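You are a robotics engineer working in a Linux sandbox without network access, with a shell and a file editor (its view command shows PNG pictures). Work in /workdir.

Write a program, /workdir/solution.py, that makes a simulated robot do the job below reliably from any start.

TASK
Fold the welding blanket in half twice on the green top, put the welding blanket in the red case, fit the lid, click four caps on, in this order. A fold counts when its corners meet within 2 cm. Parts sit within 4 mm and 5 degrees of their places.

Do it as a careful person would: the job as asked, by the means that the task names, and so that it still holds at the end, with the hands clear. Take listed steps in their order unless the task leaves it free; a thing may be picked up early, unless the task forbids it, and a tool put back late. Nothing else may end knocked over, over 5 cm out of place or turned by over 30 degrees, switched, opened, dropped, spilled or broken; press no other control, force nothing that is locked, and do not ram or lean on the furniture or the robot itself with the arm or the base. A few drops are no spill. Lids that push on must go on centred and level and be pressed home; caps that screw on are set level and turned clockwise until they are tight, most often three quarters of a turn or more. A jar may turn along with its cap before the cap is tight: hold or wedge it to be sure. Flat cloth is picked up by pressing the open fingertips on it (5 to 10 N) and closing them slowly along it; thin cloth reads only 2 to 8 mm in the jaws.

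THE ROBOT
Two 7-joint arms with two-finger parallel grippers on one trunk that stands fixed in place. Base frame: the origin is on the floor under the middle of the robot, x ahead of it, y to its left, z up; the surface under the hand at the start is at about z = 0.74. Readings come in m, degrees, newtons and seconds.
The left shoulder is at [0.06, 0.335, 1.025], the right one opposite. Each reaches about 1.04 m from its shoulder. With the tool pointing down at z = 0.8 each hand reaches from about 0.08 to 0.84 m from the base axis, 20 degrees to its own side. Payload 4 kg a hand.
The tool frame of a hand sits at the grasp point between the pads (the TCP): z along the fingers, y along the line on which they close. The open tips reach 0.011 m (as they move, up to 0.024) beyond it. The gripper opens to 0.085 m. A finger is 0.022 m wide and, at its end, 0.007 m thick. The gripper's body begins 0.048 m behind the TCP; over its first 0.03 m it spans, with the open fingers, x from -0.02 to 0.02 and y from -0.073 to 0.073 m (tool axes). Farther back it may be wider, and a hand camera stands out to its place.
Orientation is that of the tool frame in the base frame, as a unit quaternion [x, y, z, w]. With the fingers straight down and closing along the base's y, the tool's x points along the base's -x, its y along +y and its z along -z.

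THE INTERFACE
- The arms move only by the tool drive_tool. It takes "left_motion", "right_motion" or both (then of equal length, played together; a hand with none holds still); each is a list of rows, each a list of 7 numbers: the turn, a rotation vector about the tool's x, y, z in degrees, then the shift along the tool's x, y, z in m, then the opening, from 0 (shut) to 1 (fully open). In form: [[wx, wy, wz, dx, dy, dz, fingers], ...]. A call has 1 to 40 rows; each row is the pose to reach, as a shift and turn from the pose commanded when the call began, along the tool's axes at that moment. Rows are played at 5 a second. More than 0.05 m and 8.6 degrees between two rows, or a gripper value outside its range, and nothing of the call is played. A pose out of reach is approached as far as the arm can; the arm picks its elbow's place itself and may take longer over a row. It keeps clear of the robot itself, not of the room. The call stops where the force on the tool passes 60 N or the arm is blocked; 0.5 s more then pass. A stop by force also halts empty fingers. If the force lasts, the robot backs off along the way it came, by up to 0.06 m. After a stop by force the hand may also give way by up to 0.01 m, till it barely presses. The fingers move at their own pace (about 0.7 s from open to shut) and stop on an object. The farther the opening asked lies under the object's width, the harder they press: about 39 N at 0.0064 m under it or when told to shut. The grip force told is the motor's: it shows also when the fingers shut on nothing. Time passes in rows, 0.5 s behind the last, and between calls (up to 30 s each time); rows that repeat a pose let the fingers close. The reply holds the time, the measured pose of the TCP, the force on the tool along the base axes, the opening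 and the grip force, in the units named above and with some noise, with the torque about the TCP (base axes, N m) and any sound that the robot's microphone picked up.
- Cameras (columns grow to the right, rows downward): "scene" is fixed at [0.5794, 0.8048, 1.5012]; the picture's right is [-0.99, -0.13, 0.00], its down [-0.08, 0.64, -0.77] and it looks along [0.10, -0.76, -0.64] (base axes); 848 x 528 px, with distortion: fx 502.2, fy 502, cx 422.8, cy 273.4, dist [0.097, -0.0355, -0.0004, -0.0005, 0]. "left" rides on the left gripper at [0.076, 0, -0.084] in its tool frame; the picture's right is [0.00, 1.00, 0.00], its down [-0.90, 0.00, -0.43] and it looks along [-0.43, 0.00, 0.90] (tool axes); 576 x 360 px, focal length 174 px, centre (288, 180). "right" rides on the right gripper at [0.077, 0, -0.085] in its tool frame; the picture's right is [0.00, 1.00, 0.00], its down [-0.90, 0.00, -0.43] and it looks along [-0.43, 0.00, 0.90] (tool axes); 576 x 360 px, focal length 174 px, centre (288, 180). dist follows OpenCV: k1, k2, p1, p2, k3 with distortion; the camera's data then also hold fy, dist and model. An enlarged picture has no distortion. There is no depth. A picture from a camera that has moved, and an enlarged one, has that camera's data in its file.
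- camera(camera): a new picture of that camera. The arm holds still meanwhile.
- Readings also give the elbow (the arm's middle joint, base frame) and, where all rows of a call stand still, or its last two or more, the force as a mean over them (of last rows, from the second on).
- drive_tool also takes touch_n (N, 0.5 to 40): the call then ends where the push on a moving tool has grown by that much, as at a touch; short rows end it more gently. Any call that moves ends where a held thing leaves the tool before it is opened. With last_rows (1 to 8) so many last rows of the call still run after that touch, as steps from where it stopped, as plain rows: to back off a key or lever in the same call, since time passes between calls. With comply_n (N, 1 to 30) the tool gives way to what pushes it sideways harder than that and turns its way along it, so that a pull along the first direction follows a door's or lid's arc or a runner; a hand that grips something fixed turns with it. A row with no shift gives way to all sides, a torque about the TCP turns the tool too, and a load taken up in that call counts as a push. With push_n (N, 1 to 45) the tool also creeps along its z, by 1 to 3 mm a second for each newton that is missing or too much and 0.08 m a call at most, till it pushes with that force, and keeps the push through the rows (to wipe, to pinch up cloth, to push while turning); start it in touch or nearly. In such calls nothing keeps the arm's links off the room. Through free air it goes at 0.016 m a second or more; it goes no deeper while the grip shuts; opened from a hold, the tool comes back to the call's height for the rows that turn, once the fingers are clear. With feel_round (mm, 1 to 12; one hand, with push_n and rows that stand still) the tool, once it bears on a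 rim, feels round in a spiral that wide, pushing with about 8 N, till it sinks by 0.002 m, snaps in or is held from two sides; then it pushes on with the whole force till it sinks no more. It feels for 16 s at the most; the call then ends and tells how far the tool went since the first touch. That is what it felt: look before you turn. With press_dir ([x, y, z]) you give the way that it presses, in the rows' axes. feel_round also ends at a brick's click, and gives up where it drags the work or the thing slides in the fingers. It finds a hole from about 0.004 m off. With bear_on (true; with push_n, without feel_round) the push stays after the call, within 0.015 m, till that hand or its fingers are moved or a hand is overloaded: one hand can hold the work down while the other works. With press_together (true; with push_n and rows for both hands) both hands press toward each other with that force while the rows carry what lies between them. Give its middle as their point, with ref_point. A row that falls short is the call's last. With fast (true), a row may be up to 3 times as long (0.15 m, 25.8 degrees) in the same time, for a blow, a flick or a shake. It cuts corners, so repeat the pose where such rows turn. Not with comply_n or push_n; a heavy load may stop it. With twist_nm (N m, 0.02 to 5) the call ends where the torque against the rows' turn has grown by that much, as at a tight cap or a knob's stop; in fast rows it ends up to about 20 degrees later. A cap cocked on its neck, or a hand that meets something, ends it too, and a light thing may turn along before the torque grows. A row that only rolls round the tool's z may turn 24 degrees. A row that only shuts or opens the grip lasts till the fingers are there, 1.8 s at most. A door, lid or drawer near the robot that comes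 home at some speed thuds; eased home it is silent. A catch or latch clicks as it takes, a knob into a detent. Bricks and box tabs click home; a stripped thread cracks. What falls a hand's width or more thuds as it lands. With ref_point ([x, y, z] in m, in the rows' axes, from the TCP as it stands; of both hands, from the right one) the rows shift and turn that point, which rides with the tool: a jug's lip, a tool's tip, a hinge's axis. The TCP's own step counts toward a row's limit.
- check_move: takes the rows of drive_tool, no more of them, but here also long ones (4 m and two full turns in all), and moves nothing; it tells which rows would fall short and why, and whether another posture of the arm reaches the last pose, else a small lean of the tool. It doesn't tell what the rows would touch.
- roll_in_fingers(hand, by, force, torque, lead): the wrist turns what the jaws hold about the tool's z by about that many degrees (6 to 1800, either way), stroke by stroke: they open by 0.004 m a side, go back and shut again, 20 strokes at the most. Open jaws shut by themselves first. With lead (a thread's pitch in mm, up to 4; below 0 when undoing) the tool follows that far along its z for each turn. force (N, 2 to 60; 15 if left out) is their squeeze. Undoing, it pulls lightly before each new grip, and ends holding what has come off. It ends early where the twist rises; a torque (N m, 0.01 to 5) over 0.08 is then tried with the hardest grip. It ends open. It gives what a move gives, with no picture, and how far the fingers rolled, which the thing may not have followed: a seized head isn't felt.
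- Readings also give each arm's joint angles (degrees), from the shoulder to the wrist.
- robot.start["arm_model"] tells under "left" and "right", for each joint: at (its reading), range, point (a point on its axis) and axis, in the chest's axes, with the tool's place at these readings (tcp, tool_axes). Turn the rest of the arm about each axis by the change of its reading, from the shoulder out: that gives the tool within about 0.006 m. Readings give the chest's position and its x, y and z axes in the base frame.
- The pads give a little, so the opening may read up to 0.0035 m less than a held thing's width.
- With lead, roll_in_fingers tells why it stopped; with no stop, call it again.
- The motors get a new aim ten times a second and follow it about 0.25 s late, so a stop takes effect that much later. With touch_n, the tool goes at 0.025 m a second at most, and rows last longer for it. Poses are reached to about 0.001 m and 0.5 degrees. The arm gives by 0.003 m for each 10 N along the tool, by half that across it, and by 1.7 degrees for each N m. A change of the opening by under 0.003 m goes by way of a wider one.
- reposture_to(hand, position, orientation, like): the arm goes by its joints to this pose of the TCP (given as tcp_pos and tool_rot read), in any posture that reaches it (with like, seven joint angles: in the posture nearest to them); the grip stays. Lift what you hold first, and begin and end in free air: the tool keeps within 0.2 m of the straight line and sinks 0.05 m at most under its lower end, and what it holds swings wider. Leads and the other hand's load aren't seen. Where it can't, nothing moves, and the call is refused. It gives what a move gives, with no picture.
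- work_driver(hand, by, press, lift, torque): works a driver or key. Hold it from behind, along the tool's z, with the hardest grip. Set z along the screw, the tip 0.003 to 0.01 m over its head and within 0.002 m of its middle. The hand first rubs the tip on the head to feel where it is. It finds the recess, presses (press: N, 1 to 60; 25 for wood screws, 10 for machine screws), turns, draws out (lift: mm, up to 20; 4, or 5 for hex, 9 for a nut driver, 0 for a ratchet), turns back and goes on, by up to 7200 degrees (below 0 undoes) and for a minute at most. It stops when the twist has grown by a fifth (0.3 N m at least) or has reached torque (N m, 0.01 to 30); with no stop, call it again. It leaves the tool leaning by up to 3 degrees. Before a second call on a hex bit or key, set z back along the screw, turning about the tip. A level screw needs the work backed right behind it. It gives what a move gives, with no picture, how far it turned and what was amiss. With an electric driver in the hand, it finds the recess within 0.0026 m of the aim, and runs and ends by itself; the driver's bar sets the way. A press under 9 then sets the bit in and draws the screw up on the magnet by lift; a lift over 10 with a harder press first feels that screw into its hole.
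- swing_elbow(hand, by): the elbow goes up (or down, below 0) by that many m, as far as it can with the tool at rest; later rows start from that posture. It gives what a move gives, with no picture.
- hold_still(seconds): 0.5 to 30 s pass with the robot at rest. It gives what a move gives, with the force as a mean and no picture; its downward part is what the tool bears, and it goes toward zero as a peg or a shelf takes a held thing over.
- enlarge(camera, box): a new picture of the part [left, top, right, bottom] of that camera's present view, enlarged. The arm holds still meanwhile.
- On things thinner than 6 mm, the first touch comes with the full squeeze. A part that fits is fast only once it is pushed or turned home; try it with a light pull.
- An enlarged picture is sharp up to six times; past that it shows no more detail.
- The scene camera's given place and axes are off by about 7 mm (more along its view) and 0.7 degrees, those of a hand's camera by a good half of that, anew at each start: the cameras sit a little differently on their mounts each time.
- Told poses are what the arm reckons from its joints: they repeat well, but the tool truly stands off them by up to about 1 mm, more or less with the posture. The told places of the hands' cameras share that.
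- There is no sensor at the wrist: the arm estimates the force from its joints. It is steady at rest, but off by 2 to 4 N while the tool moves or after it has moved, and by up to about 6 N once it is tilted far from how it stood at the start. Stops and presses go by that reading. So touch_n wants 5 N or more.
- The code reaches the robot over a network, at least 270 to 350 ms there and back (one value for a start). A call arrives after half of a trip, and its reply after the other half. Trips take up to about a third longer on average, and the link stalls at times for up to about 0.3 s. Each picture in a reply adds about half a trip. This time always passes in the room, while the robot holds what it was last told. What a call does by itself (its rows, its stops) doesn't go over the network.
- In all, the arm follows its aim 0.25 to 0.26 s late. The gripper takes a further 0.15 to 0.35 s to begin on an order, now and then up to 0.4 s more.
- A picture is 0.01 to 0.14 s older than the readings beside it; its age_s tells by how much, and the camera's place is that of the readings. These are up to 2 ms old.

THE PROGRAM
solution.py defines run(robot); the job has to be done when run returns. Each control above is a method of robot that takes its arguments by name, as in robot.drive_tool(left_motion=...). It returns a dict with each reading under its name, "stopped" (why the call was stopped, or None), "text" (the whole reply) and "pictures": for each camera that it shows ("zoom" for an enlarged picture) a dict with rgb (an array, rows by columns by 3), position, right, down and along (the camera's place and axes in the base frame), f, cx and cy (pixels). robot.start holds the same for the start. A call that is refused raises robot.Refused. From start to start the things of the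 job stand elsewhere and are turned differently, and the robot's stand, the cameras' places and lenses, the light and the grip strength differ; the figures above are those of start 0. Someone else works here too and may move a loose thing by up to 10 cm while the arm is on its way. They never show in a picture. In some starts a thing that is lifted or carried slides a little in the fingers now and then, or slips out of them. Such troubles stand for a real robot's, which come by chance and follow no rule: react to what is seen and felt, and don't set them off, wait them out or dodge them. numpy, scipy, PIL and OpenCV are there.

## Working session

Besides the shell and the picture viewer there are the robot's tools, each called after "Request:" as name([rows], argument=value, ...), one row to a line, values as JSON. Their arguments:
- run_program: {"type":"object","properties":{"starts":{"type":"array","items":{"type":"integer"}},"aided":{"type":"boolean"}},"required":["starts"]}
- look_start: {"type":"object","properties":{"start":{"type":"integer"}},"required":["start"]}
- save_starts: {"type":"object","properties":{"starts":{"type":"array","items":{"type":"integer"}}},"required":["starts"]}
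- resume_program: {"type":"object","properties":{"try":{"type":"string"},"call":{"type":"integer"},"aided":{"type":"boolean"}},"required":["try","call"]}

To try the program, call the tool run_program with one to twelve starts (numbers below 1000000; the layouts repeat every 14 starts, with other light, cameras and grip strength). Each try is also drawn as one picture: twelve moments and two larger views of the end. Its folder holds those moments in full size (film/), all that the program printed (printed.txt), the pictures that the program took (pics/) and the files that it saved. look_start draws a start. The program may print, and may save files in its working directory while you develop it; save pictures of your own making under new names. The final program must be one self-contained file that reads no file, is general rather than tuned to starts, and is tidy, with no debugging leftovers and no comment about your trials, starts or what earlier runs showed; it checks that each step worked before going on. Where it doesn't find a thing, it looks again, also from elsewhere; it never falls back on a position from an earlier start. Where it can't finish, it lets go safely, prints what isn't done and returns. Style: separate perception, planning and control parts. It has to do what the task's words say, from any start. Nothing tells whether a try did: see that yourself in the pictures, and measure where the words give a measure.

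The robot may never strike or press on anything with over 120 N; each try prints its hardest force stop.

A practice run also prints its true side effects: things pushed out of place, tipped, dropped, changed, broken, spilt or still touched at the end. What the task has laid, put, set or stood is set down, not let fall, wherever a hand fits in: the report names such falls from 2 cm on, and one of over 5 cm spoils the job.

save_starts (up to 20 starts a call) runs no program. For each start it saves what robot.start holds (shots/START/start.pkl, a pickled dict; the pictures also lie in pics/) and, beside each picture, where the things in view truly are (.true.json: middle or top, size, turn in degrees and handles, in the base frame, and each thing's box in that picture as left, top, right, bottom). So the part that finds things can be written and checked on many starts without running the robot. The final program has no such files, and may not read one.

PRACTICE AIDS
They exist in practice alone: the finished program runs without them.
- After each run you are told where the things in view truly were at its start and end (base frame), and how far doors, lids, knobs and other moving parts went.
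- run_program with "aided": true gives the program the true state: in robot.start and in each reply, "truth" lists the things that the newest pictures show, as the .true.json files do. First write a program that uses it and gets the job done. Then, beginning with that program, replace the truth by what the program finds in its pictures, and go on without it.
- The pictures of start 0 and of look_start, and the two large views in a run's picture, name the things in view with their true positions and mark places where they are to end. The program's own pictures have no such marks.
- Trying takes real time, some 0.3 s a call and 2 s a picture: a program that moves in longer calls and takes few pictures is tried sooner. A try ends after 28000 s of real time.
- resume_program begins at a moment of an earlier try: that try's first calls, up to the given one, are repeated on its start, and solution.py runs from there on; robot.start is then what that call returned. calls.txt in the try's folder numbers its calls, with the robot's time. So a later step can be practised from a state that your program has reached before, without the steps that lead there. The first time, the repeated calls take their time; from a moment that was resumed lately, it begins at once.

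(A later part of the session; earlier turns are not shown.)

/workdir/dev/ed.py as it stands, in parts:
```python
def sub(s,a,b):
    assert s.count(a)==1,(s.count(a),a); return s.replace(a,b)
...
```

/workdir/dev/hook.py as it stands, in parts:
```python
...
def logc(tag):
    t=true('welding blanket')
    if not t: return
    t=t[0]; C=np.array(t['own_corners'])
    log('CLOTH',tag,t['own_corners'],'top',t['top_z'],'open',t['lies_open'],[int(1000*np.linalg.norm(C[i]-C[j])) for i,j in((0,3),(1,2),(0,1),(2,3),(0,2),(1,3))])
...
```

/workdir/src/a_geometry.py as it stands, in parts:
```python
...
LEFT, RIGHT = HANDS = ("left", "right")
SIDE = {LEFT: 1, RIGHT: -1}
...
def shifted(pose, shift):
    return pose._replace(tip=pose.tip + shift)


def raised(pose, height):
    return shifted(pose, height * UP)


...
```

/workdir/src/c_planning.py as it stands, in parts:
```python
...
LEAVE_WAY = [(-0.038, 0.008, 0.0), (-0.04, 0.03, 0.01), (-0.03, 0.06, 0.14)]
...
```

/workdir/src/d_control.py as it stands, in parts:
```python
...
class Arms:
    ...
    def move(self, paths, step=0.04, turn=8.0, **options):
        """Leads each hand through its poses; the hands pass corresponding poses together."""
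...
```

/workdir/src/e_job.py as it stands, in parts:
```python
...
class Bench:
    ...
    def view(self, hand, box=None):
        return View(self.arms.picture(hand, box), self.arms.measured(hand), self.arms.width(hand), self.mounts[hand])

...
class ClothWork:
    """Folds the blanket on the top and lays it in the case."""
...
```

```bash
cd /workdir && cat dev/hook.py dev/mk.sh dev/res.sh dev/s.sh dev/sum.sh dev/fs.py dev/o.py dev/ed.py dev/mont.py; ls runs | tail -15
```

```text
# ---- development hooks
import builtins, time as _time, pickle as _pickle, sys as _sys
np.set_printoptions(precision=4, suppress=True, linewidth=200)
def log(*a):
    with open('log.txt','a') as f: builtins.print(*[__import__('re').sub(r'(\.\d{4})\d+',r'\1',str(x).replace('np.float64','').replace('array','')) for x in a],file=f)
Plate.__repr__=lambda p:f'P({p.centre} {p.yaw:.1f} z{p.z:.4f} t{p.tilt.as_rotvec(degrees=True)[:2].round(1)})'
Sheet.__repr__=lambda p:f'Sheet({p.size} near {p.near[LEFT]} {p.near[RIGHT]} far {p.far[LEFT]} {p.far[RIGHT]})'
Cap.__repr__=lambda c:f'C({c.place} z{c.z:.3f} '+({-1:'up',1:'DOWN'}.get(int(c.mouth[2])) or f'SIDE{bearing(c.mouth):.0f}')+')'
class _T(dict):
    def __repr__(s): return f"T({s.get('centre')} t{s.get('tilt')})" if 'cap' in s['name'] else f"T({s.get('centre')} {s.get('yaw')} t{s.get('tilt')} {s.get('foot_top_z')})"
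_T0=_time.time()
class _Spy:
    def __init__(s,r): s.r=r; s.start=r.start; s.Refused=r.Refused; s.truth=r.start.get('truth'); s.n=0; s.k=0
    def __getattr__(s,name):
        def call(**kw):
            f=_sys._getframe(1); names=[]
            while f:
                if f.f_code.co_name not in('_play','_call','move','call','run','<module>','_run_code','_run_module_code','run_path','_run_module_as_main','<dictcomp>','<listcomp>','attempt','<lambda>','work'): names.append(f.f_code.co_name)
                f=f.f_back
            who='<'.join(names[:3])
            try: L=getattr(s.r,name)(**kw)
            except s.r.Refused as e: log('REFUSED',who,e); raise
            s.n+=1
            if L.get('truth'): s.truth=L['truth']
            if name in('camera','enlarge'): log(f"{s.n} [{who}] {name} {kw['camera']}"); return L
            extra=[l for l in L['text'].splitlines() if not l.startswith(('left_','right_','chest','time','left joints','right joints'))]
            hs=[h for h in HANDS if h+'_motion' in kw or kw.get('hand')==h]
            def st(h):
                tip=np.array(L[h+'_tcp_pos'])+Rotation.from_quat(L[h+'_tool_rot']).apply([0,0,.023])
                return f"{h[0]} {tip} F{L[h+'_ft_force']} w{L[h+'_gripper_width']} g{L[h+'_grasp_force']:.0f} J{[int(j) for j in L[h+'_joint angles']]}"
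            log(f"{s.n} [{who}] t={L['time']} r={_time.time()-_T0:.0f}",' | '.join(map(st,hs)),*(['!!',extra] if extra else []))
            return L
        return call
def true(name):
    t=SPY.truth; t=t['things'] if isinstance(t,dict) else t
    return [_T(x) for x in t or [] if x['name']==name]
def logc(tag):
    t=true('welding blanket')
    if not t: return
    t=t[0]; C=np.array(t['own_corners'])
    log('CLOTH',tag,t['own_corners'],'top',t['top_z'],'open',t['lies_open'],[int(1000*np.linalg.norm(C[i]-C[j])) for i,j in((0,3),(1,2),(0,1),(2,3),(0,2),(1,3))])
def print(*a): log('PRINT',*a); builtins.print(*a)
_steps=steps_of
def steps_of(bench):
    def wrapped(k,name,step):
        def go():
            log('STEP',k,name,'after call',SPY.n)
            _pickle.dump({a:(('P',*v) if isinstance(v,Plate) else v) for a,v in bench.__dict__.items() if a!='arms'}|{'caps':[tuple(c) for c in bench.caps],'_bend':bench.arms.wrist_bend,'_k':k},open(f'state{SPY.n}.pkl','wb'))
            step()
        return go
    out=[(name,wrapped(k,name,step),min(n,globals().get('MAXTRY',9))) for k,(name,step,n) in enumerate(_steps(bench))]
    if 'STATE' in globals():
        import base64
        st=_pickle.loads(base64.b64decode(STATE)); k=st.pop('_k'); bench.arms.wrist_bend=st.pop('_bend')
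        bench.__dict__.update({a:(Plate(*v[1:]) if isinstance(v,tuple) and v and isinstance(v[0],str) else v) for a,v in st.items()})
        bench.caps=[Cap(*c) if isinstance(c,tuple) else Cap(c) for c in bench.caps]
        out=[o for i,o in enumerate(out) if i>=k and i in globals().get('ONLY',range(99))]
    elif 'ONLY' in globals(): out=[out[i] for i in ONLY]
    return out
_run=run
def run(robot):
    global SPY
    SPY=_Spy(robot); _run(SPY)
#!/bin/bash
# dev/mk.sh [extra files...]: builds solution.py
cd /workdir; cat src/*.py "$@" > solution.py; python3 -m py_compile solution.py; rm -rf __pycache__
#!/bin/bash
# dev/res.sh runs/X/stateN.pkl 'extra python' [files]
cd /workdir; (echo "STATE='$(base64 -w0 $1)'"; echo "$2") > /tmp/st.py; dev/mk.sh "${@:3}" dev/hook.py /tmp/st.py
#!/bin/bash
# short log: dev/s.sh run [awk-range-regex-from] ; env P W
mkdir -p /tmp/L; awk -v a="${2:-.}" -v b="${3:-@@@}" '$0~a{f=1} $0~b{f=0} f' runs/$1/log.txt | grep -v "RECKON\|camera\|enlarge" | sed -E 's/ J\[[^]]*\]//g; s/ r=[0-9]+//; s/; the commanded pose is now the measured one//; s/follow<//; s/the right tool went since the first touch/went/; s/stopped in row 4 .right hand.: it sank and bears again, or is held from two sides/sank/' > /tmp/L/log.txt; dev/l.sh /tmp/L | tail -n +2
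#!/bin/bash
cd /workdir; date; python3 dev/fs.py runs/$1_*; grep -H "REFUSED\|^top\|thud\|out of reach\|SIDE.*zoom\|^zoom.*[SD][IO][DW]" runs/$1_*/log.txt | sed -E 's/runs.//; s/.log.txt//; s/ J\[[^]]*\]//g; s/ r=[0-9]+//; s/; the commanded pose is now the measured one//; s/ +/ /g' | cut -c1-${W:-190}
import sys,re,json,numpy as np
for d in sys.argv[1:]:
    L=open(d+'/log.txt').read().splitlines(); step=-1; last={}; n={}; tails={}
    for l in L:
        if l.startswith('STEP'): step=int(l.split()[1])
        if l.startswith('CLOTH'):
            C=np.array(json.loads(l[l.index('[['):l.index(']]')+2]))
            if 'tail' in l: tails.setdefault(step,[]).append(C)
            elif 'hang' not in l: last[step]=(C,l.split('top')[1].split()[0])
        if '[_slide<' in l: n[step]=n.get(step,0)+1
    mm=lambda v:'('+','.join(f'{x*1000:+3.0f}' for x in v[:2])+')'
    o=d.split('/')[-1].ljust(13)
    if 2 in last: C=last[2][0]; o+=f'F1 L{mm(C[0]-C[3])} R{mm(C[1]-C[2])} x{C[2:,0].min():.3f} n{len(tails.get(2,[]))} '
    mx=lambda C:max(np.linalg.norm(a-b) for a in C for b in C)*1000
    if 3 in last: C=last[3][0]; o+=f'F2 {mm((C[0]+C[3]-C[1]-C[2])/2)} max{mx(C):3.0f} x{C[1:3,0].min():.3f} n{len(tails.get(3,[]))} '
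    if 4 in last: C=last[4][0]; o+=f'IN {mm((C[0]+C[3]-C[1]-C[2])/2)} max{mx(C):3.0f} top{last[4][1]} '
    print(o,'slides',*n.values())
import glob,json,pickle,time,os
for f in sorted(glob.glob('/workdir/src/*.py')): exec(compile(open(f).read(),f,'exec'))
np.set_printoptions(precision=4, suppress=True, linewidth=200)
def loadv(f,gap=0,mount=np.zeros(6)):
    c=json.load(open(f[:-4]+'.json')); c['rgb']=cv2.imread(f)[:,:,::-1].copy()
    A=np.array([c[a] for a in('right','down','along')]).T
    s=np.sin(np.radians(25.5)); k=np.cos(np.radians(25.5))
    R=Rotation.from_matrix(A@np.array([[0,1,0],[-k,0,-s],[-s,0,k]]))
    return View(c,Pose(np.array(c['position'])+R.apply([-.076,0,.107]),R),gap,mount)
def ortho(v,x0,x1,y0,y1,z,s=.001):
    X,Y=np.meshgrid(np.arange(x1,x0,-s),np.arange(y1,y0,-s),indexing='ij')
    u=v.pixels(np.stack([X,Y,X*0+z],-1)).astype(np.float32)
    return cv2.remap(v.rgb,u[...,0],u[...,1],cv2.INTER_CUBIC).clip(0,255).astype(np.uint8)[:,:,::-1].copy()
def mont(ims,cols,out='/tmp/m.png'):
    ims=list(ims)
    while len(ims)%cols: ims.append(ims[0]*0)
    cv2.imwrite(out,np.vstack([np.hstack(ims[i:i+cols]) for i in range(0,len(ims),cols)]))
def masks(v):
    im=v.rgb[:,:,::-1]*.6
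    im[v.green]+=[0,70,0]; im[v.red]+=[90,0,90]; im[v.orange]+=[0,90,90]; im[~v.clear]+=[80,0,0]
    return im.clip(0,255).astype(np.uint8)
Plate.__repr__=lambda p:f'P({p.centre} {p.yaw:.1f} z{p.z:.4f} t{p.tilt.as_rotvec(degrees=True)[:2].round(1)})'
def state(run):
    fs=sorted(glob.glob(f'/workdir/runs/{run}/state*.pkl'),key=lambda f:int(f.split('state')[-1][:-4])); st=pickle.load(open(fs[-1],'rb'))
    return {a:(Plate(*v[1:]) if isinstance(v,tuple) and v and isinstance(v[0],str) else v) for a,v in st.items()}
def pic(run,n,gap=0):
    f=glob.glob(f'/workdir/runs/{run}/pics/{n:03d}_*.png')[0]; h=f[:-4].split('_')[-1]
    return loadv(f,gap,state(run)['mounts'].get(h,state(run)['mounts']['right']))
def sub(s,a,b):
    assert s.count(a)==1,(s.count(a),a); return s.replace(a,b)
def cut(s,a,b,new):
    i=s.index(a); j=s.index(b,i); return s[:i]+new+s[j:]
import sys,cv2,numpy as np
out,cols,w=sys.argv[1],int(sys.argv[2]),int(sys.argv[3])
ims=[]
for f in sys.argv[4:]:
    im=cv2.imread(f); h=int(w*0.625); s=min(w/im.shape[1],h/im.shape[0])
    im=cv2.resize(im,None,fx=s,fy=s,interpolation=cv2.INTER_AREA if s<1 else cv2.INTER_CUBIC)[:h,:w]
    c=np.zeros((h,w,3),np.uint8); c[:im.shape[0],:im.shape[1]]=im
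    cv2.putText(c,'/'.join(f.replace('/pics','').split('/')[-2:]),(4,14),0,0.45,(255,255,0),1); ims.append(c)
while len(ims)%cols: ims.append(ims[0]*0)
cv2.imwrite(out,np.vstack([np.hstack(ims[i:i+cols]) for i in range(0,len(ims),cols)]))
040_start2
041_start2
042_start7
043_start1
043_start12
043_start13
043_start14
043_start15
043_start18
043_start19
043_start20
043_start23
043_start24
043_start25
043_start8
```

```bash
cd /workdir && cat dev/l.sh; W=260 dev/s.sh 043_start8 "STEP 2" "STEP 4" | head -90; ls runs/043_start8 runs/043_start8/pics | head -70
```

```text
#!/bin/bash
for d in "$@"; do echo "== $d"; grep -E "${P:-.}" $d/log.txt | sed -E 's/, /,/g; s/([^0-9])0\./\1\./g; s/ +/ /g; s/\[ /[/g; s/ \]/]/g; s/the force on the tool changed by as much[^]]*/touch/; s/out of reach,approached as far as the arm can/OOR/' | cut -c1-${W:-230}; done
STEP 2 fold the blanket in half after call 28
29 [travel<_measure] t=50.2 l [.5909 .1019 .9494] F[.0,-.4,1.1] w.0 g23 | r [.588 -.3047 .9484] F[-1.7,-.6,.1] w.0 g30
Sheet([.3985 .4016] near [.5311 .0886] [.538 -.3132] far [.9293 .0907] [.9366 -.3106])
CLOTH measure [[.53,.087,.741],[.542,-.314,.741],[.939,-.309,.741],[.927,.093,.741]] top .741 open 1.0 [397,397,401,402,569,560]
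32 [travel<_slide] t=55.0 l [.6519 .0171 .7651] F[-.6,.1,1.8] w.0 g24 | r [.6565 -.242 .7653] F[.1,-.6,1.1] w.0 g31
33 [touch<_slide<_present] t=58.9 l [.6527 .0171 .7441] F[-.2,.0,1.4] w.0 g23 !! ["stopped in row 15 (left hand): touch]
34 [touch<_slide<_present] t=62.3 r [.6561 -.2422 .7437] F[-2.4,1.9,2.9] w.0 g30 !! ["stopped in row 13 (right hand): touch]
35 [_slide<_present<_double] t=65.9 l [.6015 .0098 .7812] F[.7,-.6,.4] w.0 g23 | r [.6033 -.2507 .7814] F[-.8,-.3,-.5] w.0 g30
36 [travel<_measure] t=69.7 l [.5899 .1011 .9495] F[.6,-.4,.2] w.0 g23 | r [.5875 -.3065 .9492] F[-.5,-.1,1.2] w.0 g30
Sheet([.3838 .4012] near [.5001 .0817] [.4974 -.3201] far [.88 .0809] [.885 -.3198])
CLOTH measure [[.491,.08,.721],[.495,-.321,.729],[.888,-.318,.741],[.879,.082,.741]] top .744 open 1.0 [388,393,401,400,562,556]
39 [_reposture<reposture<_grip] t=77.1 l [.5506 .1269 .9111] F[1.3,1.6,.2] w.0 g23
40 [_reposture<reposture<_grip] t=83.5 r [.5504 -.3647 .9112] F[-2.8,.4,4.0] w.0 g31
corner [.4884 .0843]
corner [.4875 -.3215]
43 [_grip<_fold<_double] t=86.7 l [.4952 .1092 .7366] F[2.0,.9,1.0] w.0601 g0 | r [.496 -.3473 .7372] F[-6.5,.0,4.6] w.0595 g0
44 [_grip<_fold<_double] t=88.5 l [.5061 .049 .7373] F[2.9,2.2,.4] w.0601 g0 | r [.5058 -.2872 .7376] F[-3.5,-1.0,3.2] w.0595 g0
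45 [_grip<_fold<_double] t=90.5 l [.4972 .0543 .7406] F[-.4,-.9,6.5] w.0021 g38 | r [.4994 -.293 .7412] F[-3.0,1.8,9.9] w.0021 g37
46 [_lead<_grip<_fold] t=92.0 l [.5015 .0561 .7906] F[1.0,-2.7,.3] w.0016 g38 | r [.5014 -.294 .7918] F[-4.8,3.2,1.6] w.0016 g38
47 [_lead<_fold<_double] t=97.8 l [.4681 .0565 1.0313] F[1.8,-2.7,1.5] w.0016 g38 | r [.4686 -.2944 1.0308] F[-4.0,2.9,1.0] w.0016 g38
48 [_lead<_fold<_double] t=103.6 l [.6811 .0565 .8958] F[1.3,-2.7,1.0] w.0016 g38 | r [.6822 -.2944 .8965] F[-3.6,2.3,3.0] w.0016 g38
tail {'left': ([.5094,.0675]),'right': ([.4982,-.3307])}
CLOTH tail [[.68,.078,.906],[.682,-.319,.908],[.497,-.331,.734],[.494,.067,.716]] top .909 open .58 [266,254,397,398,479,470]
51 [_lead<_fold<_double] t=107.8 l [.696 .0565 .8955] F[1.4,-2.2,.3] w.0016 g38 | r [.6967 -.2944 .8971] F[-1.7,4.3,1.7] w.0016 g37
tail {'left': ([.5207,.0698]),'right': ([.5272,-.3299])}
CLOTH tail [[.695,.078,.906],[.697,-.319,.908],[.53,-.331,.741],[.519,.069,.741]] top .91 open .59 [241,236,397,400,470,458]
54 [_lead<_fold<_double] t=111.2 l [.5848 .0457 .7953] F[1.7,-3.1,.6] w.0016 g38 | r [.577 -.3052 .7972] F[-4.0,3.5,3.4] w.0016 g38
tail {'left': ([.52 ,.0694]),'right': ([.5277,-.3302])}
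CLOTH tail [[.581,.067,.805],[.576,-.33,.807],[.53,-.331,.741],[.519,.07,.741]] top .808 open .54 [89,80,397,401,406,409]
57 [_lead<_fold<_double] t=113.7 l [.544 .046 .754] F[.6,-3.7,.9] w.0016 g38 | r [.538 -.3054 .7541] F[-1.0,3.5,3.4] w.0016 g38
58 [_leave_blanket<_fold<_double] t=115.1 l [.5446 .043 .7539] F[.2,.1,1.6] w.0016 g37 | r [.5386 -.3036 .7539] F[-1.8,-.6,3.3] w.0016 g38
59 [_leave_blanket<_fold<_double] t=116.5 l [.545 .0431 .7614] F[-.1,.5,.9] w.0148 g0 | r [.5387 -.3034 .7609] F[-3.5,-1.9,2.8] w.0148 g0
60 [_leave_blanket<_fold<_double] t=121.1 l [.5148 .1032 .9012] F[-.2,.8,-.3] w.0148 g0 | r [.5082 -.3633 .9008] F[-4.1,.5,2.4] w.0148 g0
61 [_reposture<reposture<travel] t=126.4 l [.5801 .1328 .9493] F[-.3,-.3,1.0] w.0148 g0
62 [_reposture<reposture<travel] t=132.7 r [.5806 -.3932 .9488] F[-.5,-.9,1.0] w.0148 g0
63 [travel<_measure] t=134.5 l [.5907 .092 .9493] F[.3,-.2,-.3] w.0 g30 | r [.587 -.3139 .9489] F[-.5,-.3,.7] w.0 g30
Sheet([.198 .4002] near [.5195 .0704] [.522 -.3311] far [.7181 .0672] [.7194 -.3318])
CLOTH measure [[.524,.066,.743],[.526,-.328,.742],[.528,-.332,.741],[.519,.069,.741]] top .755 open .51 [6,4,394,401,398,397]
STEP 3 fold it in half again after call 65
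66 [travel<_measure] t=136.9 l [.5911 .0812 .9497] F[.4,.1,.7] w.0 g30 | r [.5874 -.3254 .9493] F[-.9,.5,1.7] w.0 g30
Sheet([.1981 .3995] near [.5194 .0699] [.522 -.3307] far [.718 .0671] [.7195 -.3313])
CLOTH measure [[.524,.066,.743],[.526,-.328,.742],[.528,-.332,.741],[.519,.069,.741]] top .755 open .51 [6,4,394,401,398,397]
69 [travel<_slide] t=142.4 l [.6217 -.0113 .7652] F[1.6,.1,-.5] w.0 g31 | r [.6178 -.2514 .7648] F[-2.6,-.1,2.5] w.0 g31
70 [touch<_slide<_present] t=145.8 l [.6221 -.0114 .7479] F[.6,-.4,.4] w.0 g30 !! ["stopped in row 13 (left hand): touch]
71 [touch<_slide<_present] t=149.1 r [.6184 -.2516 .7471] F[-3.1,.2,3.0] w.0 g30 !! ["stopped in row 12 (right hand): touch]
72 [_slide<_present<_double] t=156.5 l [.5628 -.1148 .7812] F[.8,.0,.6] w.0 g30 | r [.8028 -.1151 .7804] F[-1.6,-.7,.9] w.0 g31
73 [travel<_measure] t=160.1 l [.5916 .0821 .9491] F[-.1,.3,.4] w.0 g30 | r [.5867 -.3253 .9483] F[.0,-.8,1.6] w.0 g30
Sheet([.3951 .1959] near [.4954 -.0166] [.4902 -.2128] far [.8941 -.0198] [.8816 -.2149])
CLOTH measure [[.491,-.209,.729],[.879,-.213,.742],[.882,-.212,.741],[.489,-.212,.725]] top .755 open .52 [5,3,388,393,391,390]
76 [travel<_slide] t=164.7 l [.5702 -.1096 .7653] F[.3,1.4,2.4] w.0 g30 | r [.8093 -.1219 .7654] F[.1,-.5,1.0] w.0 g30
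77 [touch<_slide<_present] t=167.9 l [.5702 -.1094 .7487] F[.4,-.4,2.5] w.0 g31 !! ["stopped in row 12 (left hand): touch]
78 [touch<_slide<_present] t=171.3 r [.81 -.1217 .7475] F[-2.4,-.1,3.1] w.0 g30 !! ["stopped in row 13 (right hand): touch]
79 [_slide<_present<_double] t=174.7 l [.5641 -.1085 .7809] F[.0,.9,-2.3] w.0 g31 | r [.803 -.1093 .7806] F[-1.9,.4,1.4] w.0 g30
80 [travel<_measure] t=178.1 l [.5906 .0956 .9494] F[.8,.1,-.4] w.0 g30 | r [.5862 -.3122 .9481] F[.8,.5,.3] w.0 g30
Sheet([.3882 .1963] near [.4953 -.0194] [.4925 -.2166] far [.8828 -.005] [.8807 -.2002])
CLOTH measure [[.492,-.213,.726],[.877,-.199,.742],[.881,-.198,.741],[.491,-.216,.722]] top .755 open .5 [5,4,385,390,389,386]
83 [_reposture<reposture<_grip] t=185.8 l [.5504 .0254 .9112] F[1.4,1.6,.0] w.0 g31
84 [_reposture<reposture<_grip] t=192.0 r [.5504 -.2622 .9114] F[-3.8,-.1,3.3] w.0 g31
corner [.4871 -.0172]
corner [.4827 -.218]
87 [_grip<_fold<_double] t=195.2 l [.4956 .0082 .7365] F[1.7,-.1,1.8] w.0601 g0 | r [.4954 -.2442 .7368] F[-5.0,.2,4.7] w.0595 g0
88 [_grip<_fold<_double] t=197.0 l [.5059 -.0523 .7371] F[1.8,1.5,-.8] w.0601 g0 | r [.5055 -.1845 .7367] F[-4.7,-1.1,1.4] w.0595 g0
89 [_grip<_fold<_double] t=199.0 l [.5009 -.0466 .744] F[3.4,-.9,8.9] w.0029 g38 | r [.4997 -.1896 .7426] F[-2.1,2.4,9.5] w.0031 g38
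90 [_lead<_grip<_fold] t=200.4 l [.5 -.0458 .7908] F[2.0,-3.0,-1.4] w.0029 g38 | r [.5002 -.1907 .7918] F[-2.9,4.9,2.2] w.0031 g38
91 [_lead<_fold<_double] t=206.3 l [.468 -.0457 1.031] F[-.3,-4.7,.4] w.0029 g38 | r [.4679 -.192 1.0309] F[-2.6,6.0,1.8] w.0031 g38
92 [_lead<_fold<_double] t=212.4 l [.681 -.0456 .8956] F[1.8,-3.9,1.6] w.0029 g38 | r [.6805 -.1913 .8962] F[-.8,4.0,3.4] w.0031 g38
tail {'left': ([.5432,-.0058]),'right': ([.5362,-.1999])}
CLOTH tail [[.675,-.213,.915],[.547,-.201,.741],[.54,-.201,.743],[.677,-.203,.907]] top .916 open .28 [12,7,216,213,218,210]
95 [_lead<_fold<_double] t=215.6 l [.6038 -.029 .7966] F[1.7,-6.5,2.2] w.0029 g38 | r [.5986 -.1742 .7957] F[-1.8,2.6,1.5] w.0031 g38
tail {'left': ([.5433,-.0065]),'right': ([.5377,-.2])}
CLOTH tail [[.59,-.196,.813],[.547,-.201,.741],[.54,-.201,.743],[.593,-.185,.805]] top .813 open .27 [13,7,84,83,86,80]
98 [_lead<_fold<_double] t=218.6 l [.565 -.0283 .7539] F[1.4,-3.2,1.4] w.0029 g38 | r [.5604 -.1743 .7537] F[-3.1,2.8,2.8] w.0031 g38
99 [_leave_blanket<_fold<_double] t=220.0 l [.5657 -.0297 .7535] F[.8,1.5,1.7] w.0029 g38 | r [.5613 -.1727 .7544] F[-4.0,.2,2.2] w.0031 g38
100 [_leave_blanket<_fold<_double] t=221.4 l [.5657 -.0302 .7611] F[1.3,.3,.4] w.0148 g0 | r [.5614 -.1725 .761] F[-4.7,.8,2.7] w.014 g0
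101 [_leave_blanket<_fold<_double] t=226.0 l [.5351 .03 .9009] F[-.1,.7,-1.1] w.0148 g0 | r [.5312 -.2327 .9014] F[-3.0,.2,2.2] w.014 g0
102 [_reposture<reposture<travel] t=231.2 l [.5797 .1009 .949] F[-.7,-.9,-1.3] w.0148 g0
103 [_reposture<reposture<travel] t=237.0 r [.5802 -.3065 .9492] F[-.9,-.8,.2] w.014 g0
104 [travel<_measure] t=238.9 l [.591 .1012 .9487] F[-.9,-.6,-.4] w.0 g30 | r [.5872 -.3056 .9493] F[-1.5,-.1,.9] w.0 g30
Sheet([.185 .2098] near [.5174 .0331] [.5281 -.1953] far [.7059 .0101] [.7095 -.1809])
CLOTH measure [[.499,-.159,.744],[.539,-.197,.741],[.533,-.198,.742],[.505,-.161,.744]] top .77 open .28 [6,6,55,46,51,49]
runs/043_start8:
calls.txt
film
film.png
log.txt
pics
printed.txt
solution.py
state0.pkl
state106.pkl
state154.pkl
state200.pkl
state246.pkl
state28.pkl
state65.pkl

runs/043_start8/pics:
000_left.json
000_left.png
000_right.json
000_right.png
000_scene.json
000_scene.png
005_left.json
005_left.png
006_right.json
006_right.png
009_left.json
009_left.png
010_right.json
010_right.png
012_left.json
012_left.png
013_right.json
013_right.png
016_left.json
016_left.png
017_right.json
017_right.png
020_left.json
020_left.png
021_right.json
021_right.png
023_left.json
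023_left.png
024_right.json
024_right.png
028_right.json
028_right.png
032_left.json
032_left.png
035_left.json
035_left.png
037_left.json
037_left.png
038_right.json
038_right.png
047_left.json
047_left.png
048_right.json
048_right.png
053_left.json
053_left.png
054_right.json
054_right.png
064_left.json
064_left.png
065_right.json
065_right.png
067_left.json
```

```bash
cd /workdir && ls runs/043_start8/pics/*.png | xargs -n1 basename | tr '\n' ' '; sed -n 95,110p runs/043_start8/calls.txt | cut -c1-150
```

```text
000_left.png 000_right.png 000_scene.png 005_left.png 006_right.png 009_left.png 010_right.png 012_left.png 013_right.png 016_left.png 017_right.png 020_left.png 021_right.png 023_left.png 024_right.png 028_right.png 032_left.png 035_left.png 037_left.png 038_right.png 047_left.png 048_right.png 053_left.png 054_right.png 064_left.png 065_right.png 067_left.png 068_right.png 071_left.png 072_right.png 082_left.png 083_right.png 085_left.png 086_right.png 094_left.png 095_right.png 103_left.png 104_right.png 108_left.png 109_right.png 117_left.png 118_right.png 120_left.png 121_right.png 131_left.png 132_right.png 136_right.png 138_left.png 139_right.png 147_left.png 148_right.png 157_left.png 158_right.png 167_left.png 168_right.png 177_left.png 178_right.png 186_left.png 187_right.png 191_right.png 193_left.png 194_right.png 202_left.png 203_right.png 212_left.png 213_right.png 221_left.png 222_right.png 229_left.png 230_right.png 237_left.png 238_right.png 242_right.png 244_left.png 245_right.png 253_left.png 254_right.png 261_left.png 262_right.png 271_left.png 272_right.png 280_left.png 281_right.png 287_left.png 288_right.png 292_right.png 294_left.png 295_right.png 302_left.png 303_right.png 311_left.png 312_right.png 320_left.png 321_right.png 328_left.png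 329_right.png 338_left.png 339_right.png 95 215.6 s drive_tool
96 215.9 s camera
97 216.4 s camera
98 218.6 s drive_tool
99 220.0 s drive_tool
100 221.4 s drive_tool
101 226.0 s drive_tool
102 231.2 s reposture_to
103 237.0 s reposture_to
104 238.9 s drive_tool
105 239.2 s camera
106 239.7 s camera
107 243.7 s drive_tool
108 247.3 s drive_tool
109 247.6 s camera
110 251.9 s drive_tool
```

```bash
cd /workdir/runs/043_start8/pics && python3 /workdir/dev/mont.py /tmp/m.png 2 800 094_left.png 095_right.png 103_left.png 104_right.png; grep -n "camera" ../log.txt | sed -n 25,45p
```

```text
112:53 [picture<view<_tail] camera right
116:55 [picture<view<_tail] camera left
117:56 [picture<view<_tail] camera right
131:64 [picture<view<_measure] camera left
132:65 [picture<view<_measure] camera right
141:67 [picture<view<_measure] camera left
142:68 [picture<view<_measure] camera right
158:74 [picture<view<_measure] camera left
159:75 [picture<view<_measure] camera right
175:81 [picture<view<_measure] camera left
176:82 [picture<view<_measure] camera right
181:85 [picture<view<_grip] camera left
183:86 [picture<view<_grip] camera right
191:93 [picture<view<_tail] camera left
192:94 [picture<view<_tail] camera right
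196:96 [picture<view<_tail] camera left
197:97 [picture<view<_tail] camera right
211:105 [picture<view<_measure] camera left
212:106 [picture<view<_measure] camera right
222:109 [picture<view<look] camera right
229:111 [picture<view<_measure] camera left
```

View /tmp/m.png

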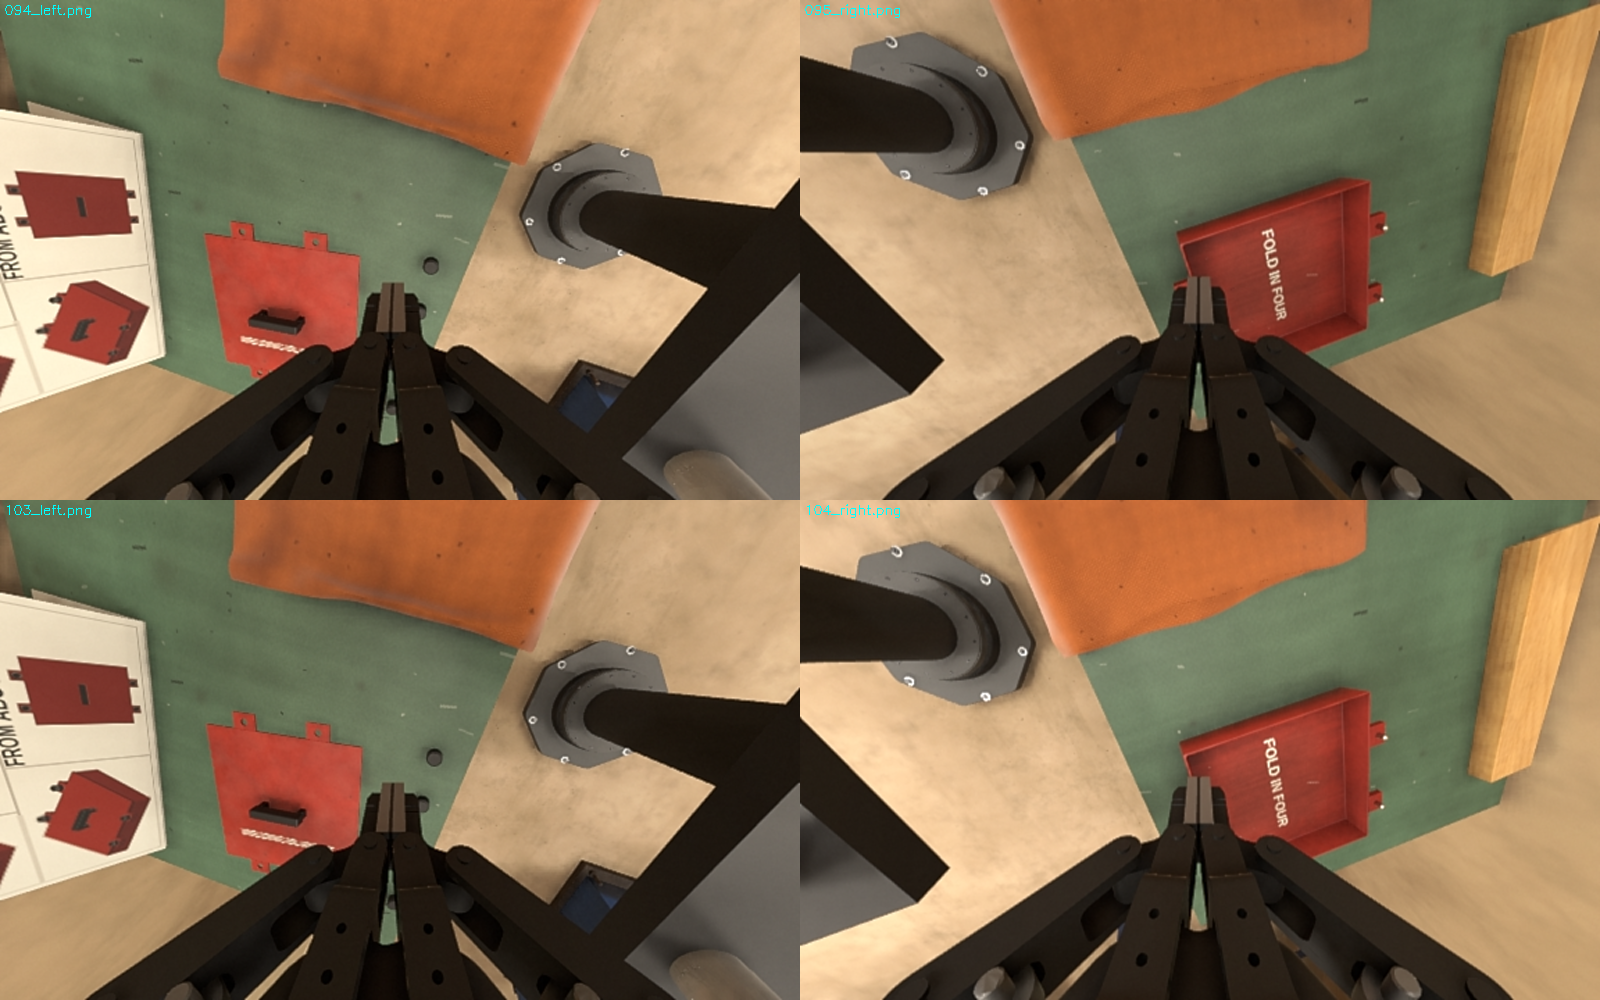

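```bash
cd /workdir/runs/043_start8/pics && python3 /workdir/dev/mont.py /tmp/m.png 2 800 117_left.png 118_right.png 120_left.png 121_right.png 131_left.png 132_right.png
```

```text
(no output)
```

View /tmp/m.png

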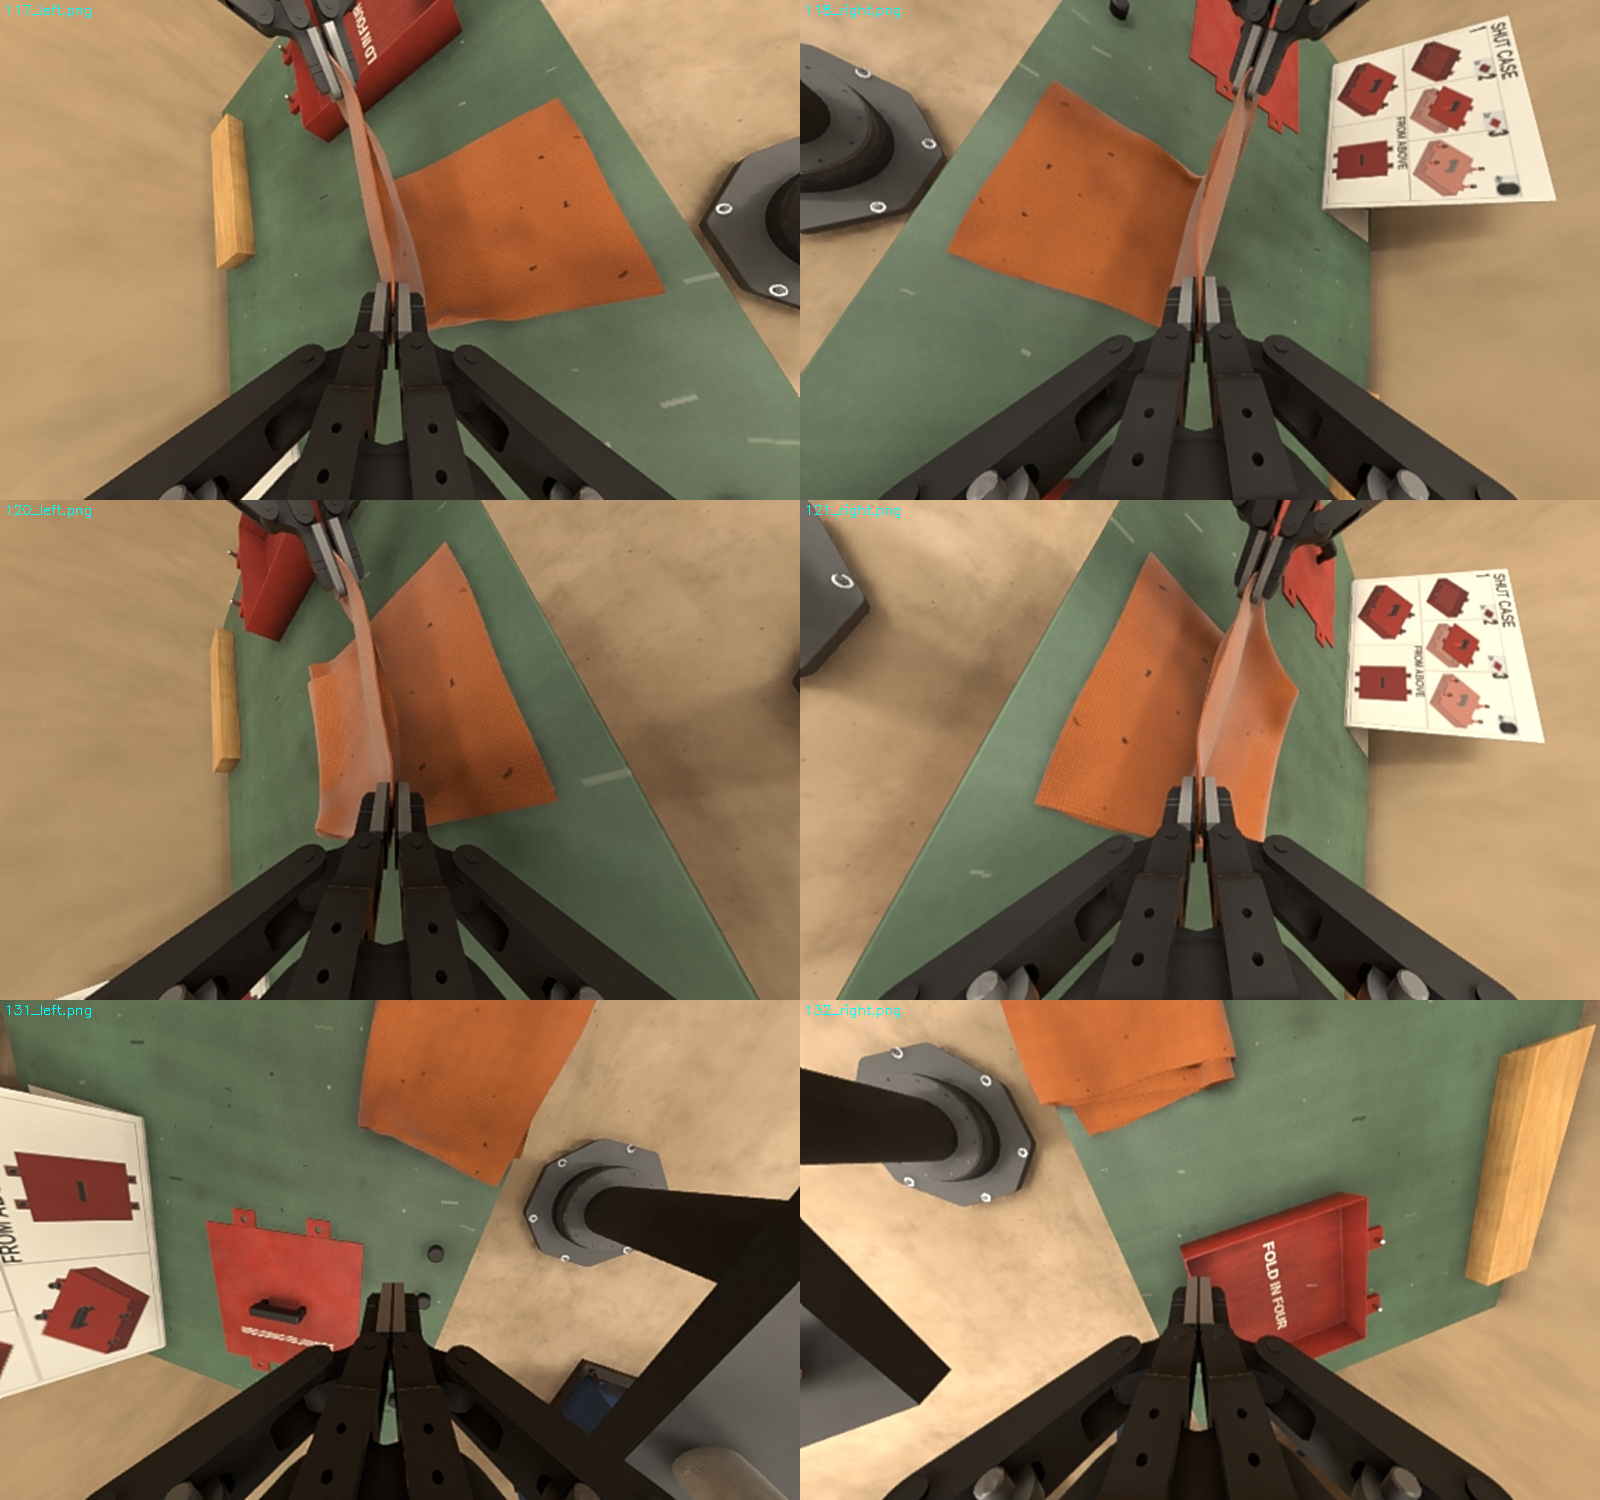

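```bash
cd /workdir && for d in runs/0[2-4]*; do if grep -q "LEAVE_WAY = \[(-0.038" $d/solution.py 2>/dev/null && grep -q "_leave_blanket\|_fold<" $d/log.txt; then python3 dev/fs.py $d; fi; done 2>&1 | cut -c1-150
```

```text
037_start12  F1 L( -5, -4) R( +2, +2) x0.534 n3 F2 ( -7, +1) max 12 x0.529 n3 IN ( +9, -1) max 13 top0.781  slides 1 1 1
037_start2   F1 L( -3, -2) R( +4, +3) x0.536 n3 F2 ( -7, +6) max 15 x0.531 n2 IN ( +4, +4) max 10 top0.772  slides 1 1 1
037_start3   F1 L( -2, -3) R( +2, +1) x0.527 n3 F2 ( -7, -1) max 12 x0.534 n2 IN ( +8, -2) max 22 top0.772  slides 1 1 1
037_start7   F1 L( -2, -3) R( +1, +1) x0.531 n3 F2 ( -7, -6) max 14 x0.531 n2 IN (+15, -9) max 21 top0.77  slides 1 1 1
043_start1   F1 L( +0, -2) R( +0, +3) x0.532 n3 F2 ( -3, +1) max  8 x0.530 n2 IN ( -1, +3) max  6 top0.773  slides 1 1 1
043_start12  F1 L( -1, -4) R( +1, +2) x0.533 n3 F2 ( -6, +1) max  9 x0.534 n2 IN ( -3, +3) max  8 top0.776  slides 1 1 1
043_start13  F1 L( +1, -3) R( +1, +2) x0.530 n3 F2 ( -1, +3) max  7 x0.530 n3 IN ( +2, +2) max  6 top0.772  slides 1 1 1
043_start14  F1 L( -1, -2) R( +3, +4) x0.532 n3 F2 ( -4, -2) max 11 x0.537 n2 IN ( -1, -1) max  6 top0.774  slides 1 1 1
043_start15  F1 L( +0, -3) R( +0, +2) x0.529 n3 F2 ( +2, -3) max 10 x0.531 n3 IN ( +6, -4) max 12 top0.781  slides 1 1 1
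043_start18  F1 L( +0, -3) R( -1, +3) x0.531 n3 F2 ( -3, -0) max  7 x0.526 n3 IN ( -0, +1) max  5 top0.775  slides 1 1 1
043_start19  F1 L( -1, -2) R( +1, +3) x0.536 n3 F2 ( -1, -6) max 12 x0.534 n2 IN ( +2, -4) max  8 top0.772  slides 1 1 1
043_start20  F1 L( +3, -2) R( +0, +3) x0.528 n3 F2 ( -4, -1) max 10 x0.529 n2 IN ( +0, +1) max  6 top0.773  slides 1 1 1
043_start23  F1 L( +2, -3) R( +1, +2) x0.521 n3 F2 ( +1, -5) max 11 x0.519 n2 IN ( +4, -7) max 12 top0.773  slides 1 1 1
043_start24  F1 L( +0, -3) R( +1, +2) x0.530 n3 F2 ( -3, +1) max  8 x0.528 n3 IN ( -1, +1) max  6 top0.773  slides 1 1 1
043_start25  F1 L( -1, -2) R( +1, +3) x0.526 n3 F2 ( +0, -3) max  9 x0.530 n2 IN ( +1, +0) max  7 top0.773  slides 1 1 1
043_start8   F1 L( +5, -3) R( -2, +4) x0.519 n3 F2 (-34,+38) max 55 x0.533 n2 IN (-30,+32) max 49 top0.77  slides 1 2 20
```

```bash
cd /workdir && python3 - <<'E'
import sys; sys.path.insert(0,'dev')
from ed import *
s=open('dev/hook.py').read()
s=sub(s,"|{'caps':[tuple(c) for c in bench.caps],","|{'passed_over':[],'caps':[tuple(c) for c in bench.caps],")
open('dev/hook.py','w').write(s)
E
cat > /tmp/x1.py <<'E'
_steps2=steps_of
def steps_of(bench):
    _steps2(bench)
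    arms=bench.arms; cloth=ClothWork(bench,None)
    arms.wrist_bend=dict.fromkeys(HANDS,-1)
    for h in HANDS: arms.told[h]=arms.told[h]._replace(opening=0.0)
    def snap(tag): bench.view(LEFT); bench.view(RIGHT); logc(tag)
    def work():
        arms.move({hand: [shifted(arms.told[hand], [0, -0.002 * SIDE[hand], 0])] for hand in HANDS}, step=0.002)
        arms.move({hand: [raised(arms.told[hand], 0.007)._replace(opening=0.17)] * 3 for hand in HANDS})
        snap('opened')
        base=dict(arms.told)
        for ahead, aside, up in [(-.019,.004,0)]+LEAVE_WAY:
            arms.move({hand: [shifted(base[hand], [ahead, aside * SIDE[hand], up])] for hand in HANDS}, step=0.012)
            snap('leg')
    return [('x',work,1)]
E
(echo "STATE='$(base64 -w0 runs/043_start8/state65.pkl)'") > /tmp/st.py; dev/mk.sh dev/hook.py /tmp/st.py /tmp/x1.py
```

```text
(no output)
```

Request:
resume_program(try="043_start8", call=98, aided=true)

```text
start 8: the program ran to its end; ended at 248 s after 20 calls; force stops 0; side effects: none; picture: runs/044_start8/film.png
truly, at the start (base frame, m): welding blanket middle [0.738, -0.114, 0.741], its own corners [[0.53, 0.087, 0.741], [0.542, -0.314, 0.741], [0.939, -0.309, 0.741], [0.927, 0.093, 0.741]], 100% lying open; green top top [0.87, -0.1, 0.74], turned -90.0 degrees; blanket case top [0.715, -0.485, 0.744], turned -90.0 degrees; case lid middle [0.765, 0.308, 0.758], turned -170.0 degrees; black cap middle [0.56, 0.137, 0.748], turned -68.0 degrees; black cap middle [0.554, 0.212, 0.748], turned 72.0 degrees; black cap middle [0.578, 0.337, 0.748], turned -155.0 degrees; black cap middle [0.541, 0.418, 0.748], turned -119.0 degrees; red case middle [0.715, -0.485, 0.773], turned -90.0 degrees
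truly, at the end (base frame, m): welding blanket middle [0.609, -0.085, 0.744], its own corners [[0.504, -0.164, 0.751], [0.539, -0.196, 0.741], [0.533, -0.198, 0.742], [0.515, -0.153, 0.741]], 28% lying open; green top top [0.87, -0.1, 0.74], turned -90.0 degrees; blanket case top [0.715, -0.485, 0.744], turned -90.0 degrees; case lid middle [0.765, 0.308, 0.758], turned -170.0 degrees; black cap middle [0.56, 0.137, 0.748], turned -68.0 degrees; black cap middle [0.554, 0.212, 0.748], turned 72.0 degrees; black cap middle [0.578, 0.337, 0.748], turned -155.0 degrees; black cap middle [0.541, 0.418, 0.748], turned -119.0 degrees; red case middle [0.715, -0.485, 0.773], turned -90.0 degrees
The job is done.
```

```bash
cd /workdir && dev/s.sh 044_start8; python3 dev/mont.py /tmp/m.png 2 700 $(ls runs/044_start8/pics/*.png | tail -10 | head -8)
```

```text
1 [] t=219.6 l [.5656 -.0286 .754] F[.7,-1.4,1.3] w.0029 g38 | r [.5609 -.1741 .754] F[-4.9,1.2,2.7] w.0031 g38
2 [] t=221.0 l [.5656 -.0276 .7607] F[2.0,.1,.4] w.0148 g0 | r [.561 -.1751 .7611] F[-5.1,.5,2.4] w.014 g0
CLOTH opened [[.546,-.176,.779],[.547,-.201,.741],[.54,-.202,.743],[.553,-.173,.763]] top .779 open .26 [17,7,45,37,44,36]
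5 [] t=223.2 l [.5467 -.0236 .761] F[.4,-.1,-.2] w.0148 g0 | r [.542 -.1792 .7614] F[-4.5,2.7,2.5] w.014 g0
CLOTH leg [[.538,-.194,.762],[.546,-.202,.741],[.54,-.203,.743],[.543,-.186,.746]] top .77 open .26 [18,6,23,17,21,17]
8 [] t=225.4 l [.5272 -.0198 .7609] F[.7,1.1,-.2] w.0148 g0 | r [.5236 -.1828 .7617] F[-1.3,.4,3.5] w.014 g0
CLOTH leg [[.531,-.193,.757],[.543,-.199,.741],[.536,-.201,.743],[.537,-.182,.744]] top .77 open .26 [18,7,20,19,16,18]
11 [] t=227.7 l [.5252 .0017 .7712] F[2.2,.8,-1.1] w.0148 g0 | r [.5208 -.2049 .7706] F[-3.1,.8,3.9] w.014 g0
CLOTH leg [[.508,-.169,.753],[.539,-.196,.741],[.533,-.198,.742],[.518,-.159,.742]] top .779 open .27 [17,6,42,41,39,42]
14 [] t=231.8 l [.5349 .0314 .901] F[.4,-1.1,-1.3] w.0148 g0 | r [.5303 -.234 .9014] F[-3.7,.2,1.3] w.014 g0
CLOTH leg [[.504,-.164,.751],[.539,-.196,.741],[.533,-.198,.742],[.515,-.153,.741]] top .77 open .28 [18,6,48,48,45,49]
17 [_reposture<reposture<travel] t=238.0 l [.5797 .5501 .9801] F[-.9,-.6,-.7] w.0148 g0
18 [travel<rest] t=240.0 l [.4497 .5501 .9798] F[.5,.3,-.7] w.0 g30
19 [_reposture<reposture<travel] t=245.6 r [.5804 -.5501 .9804] F[-1.3,.0,.7] w.014 g0
20 [travel<rest] t=247.6 r [.4498 -.5494 .98] F[-.3,-1.7,.6] w.0 g30
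PRINT The job is done.
```

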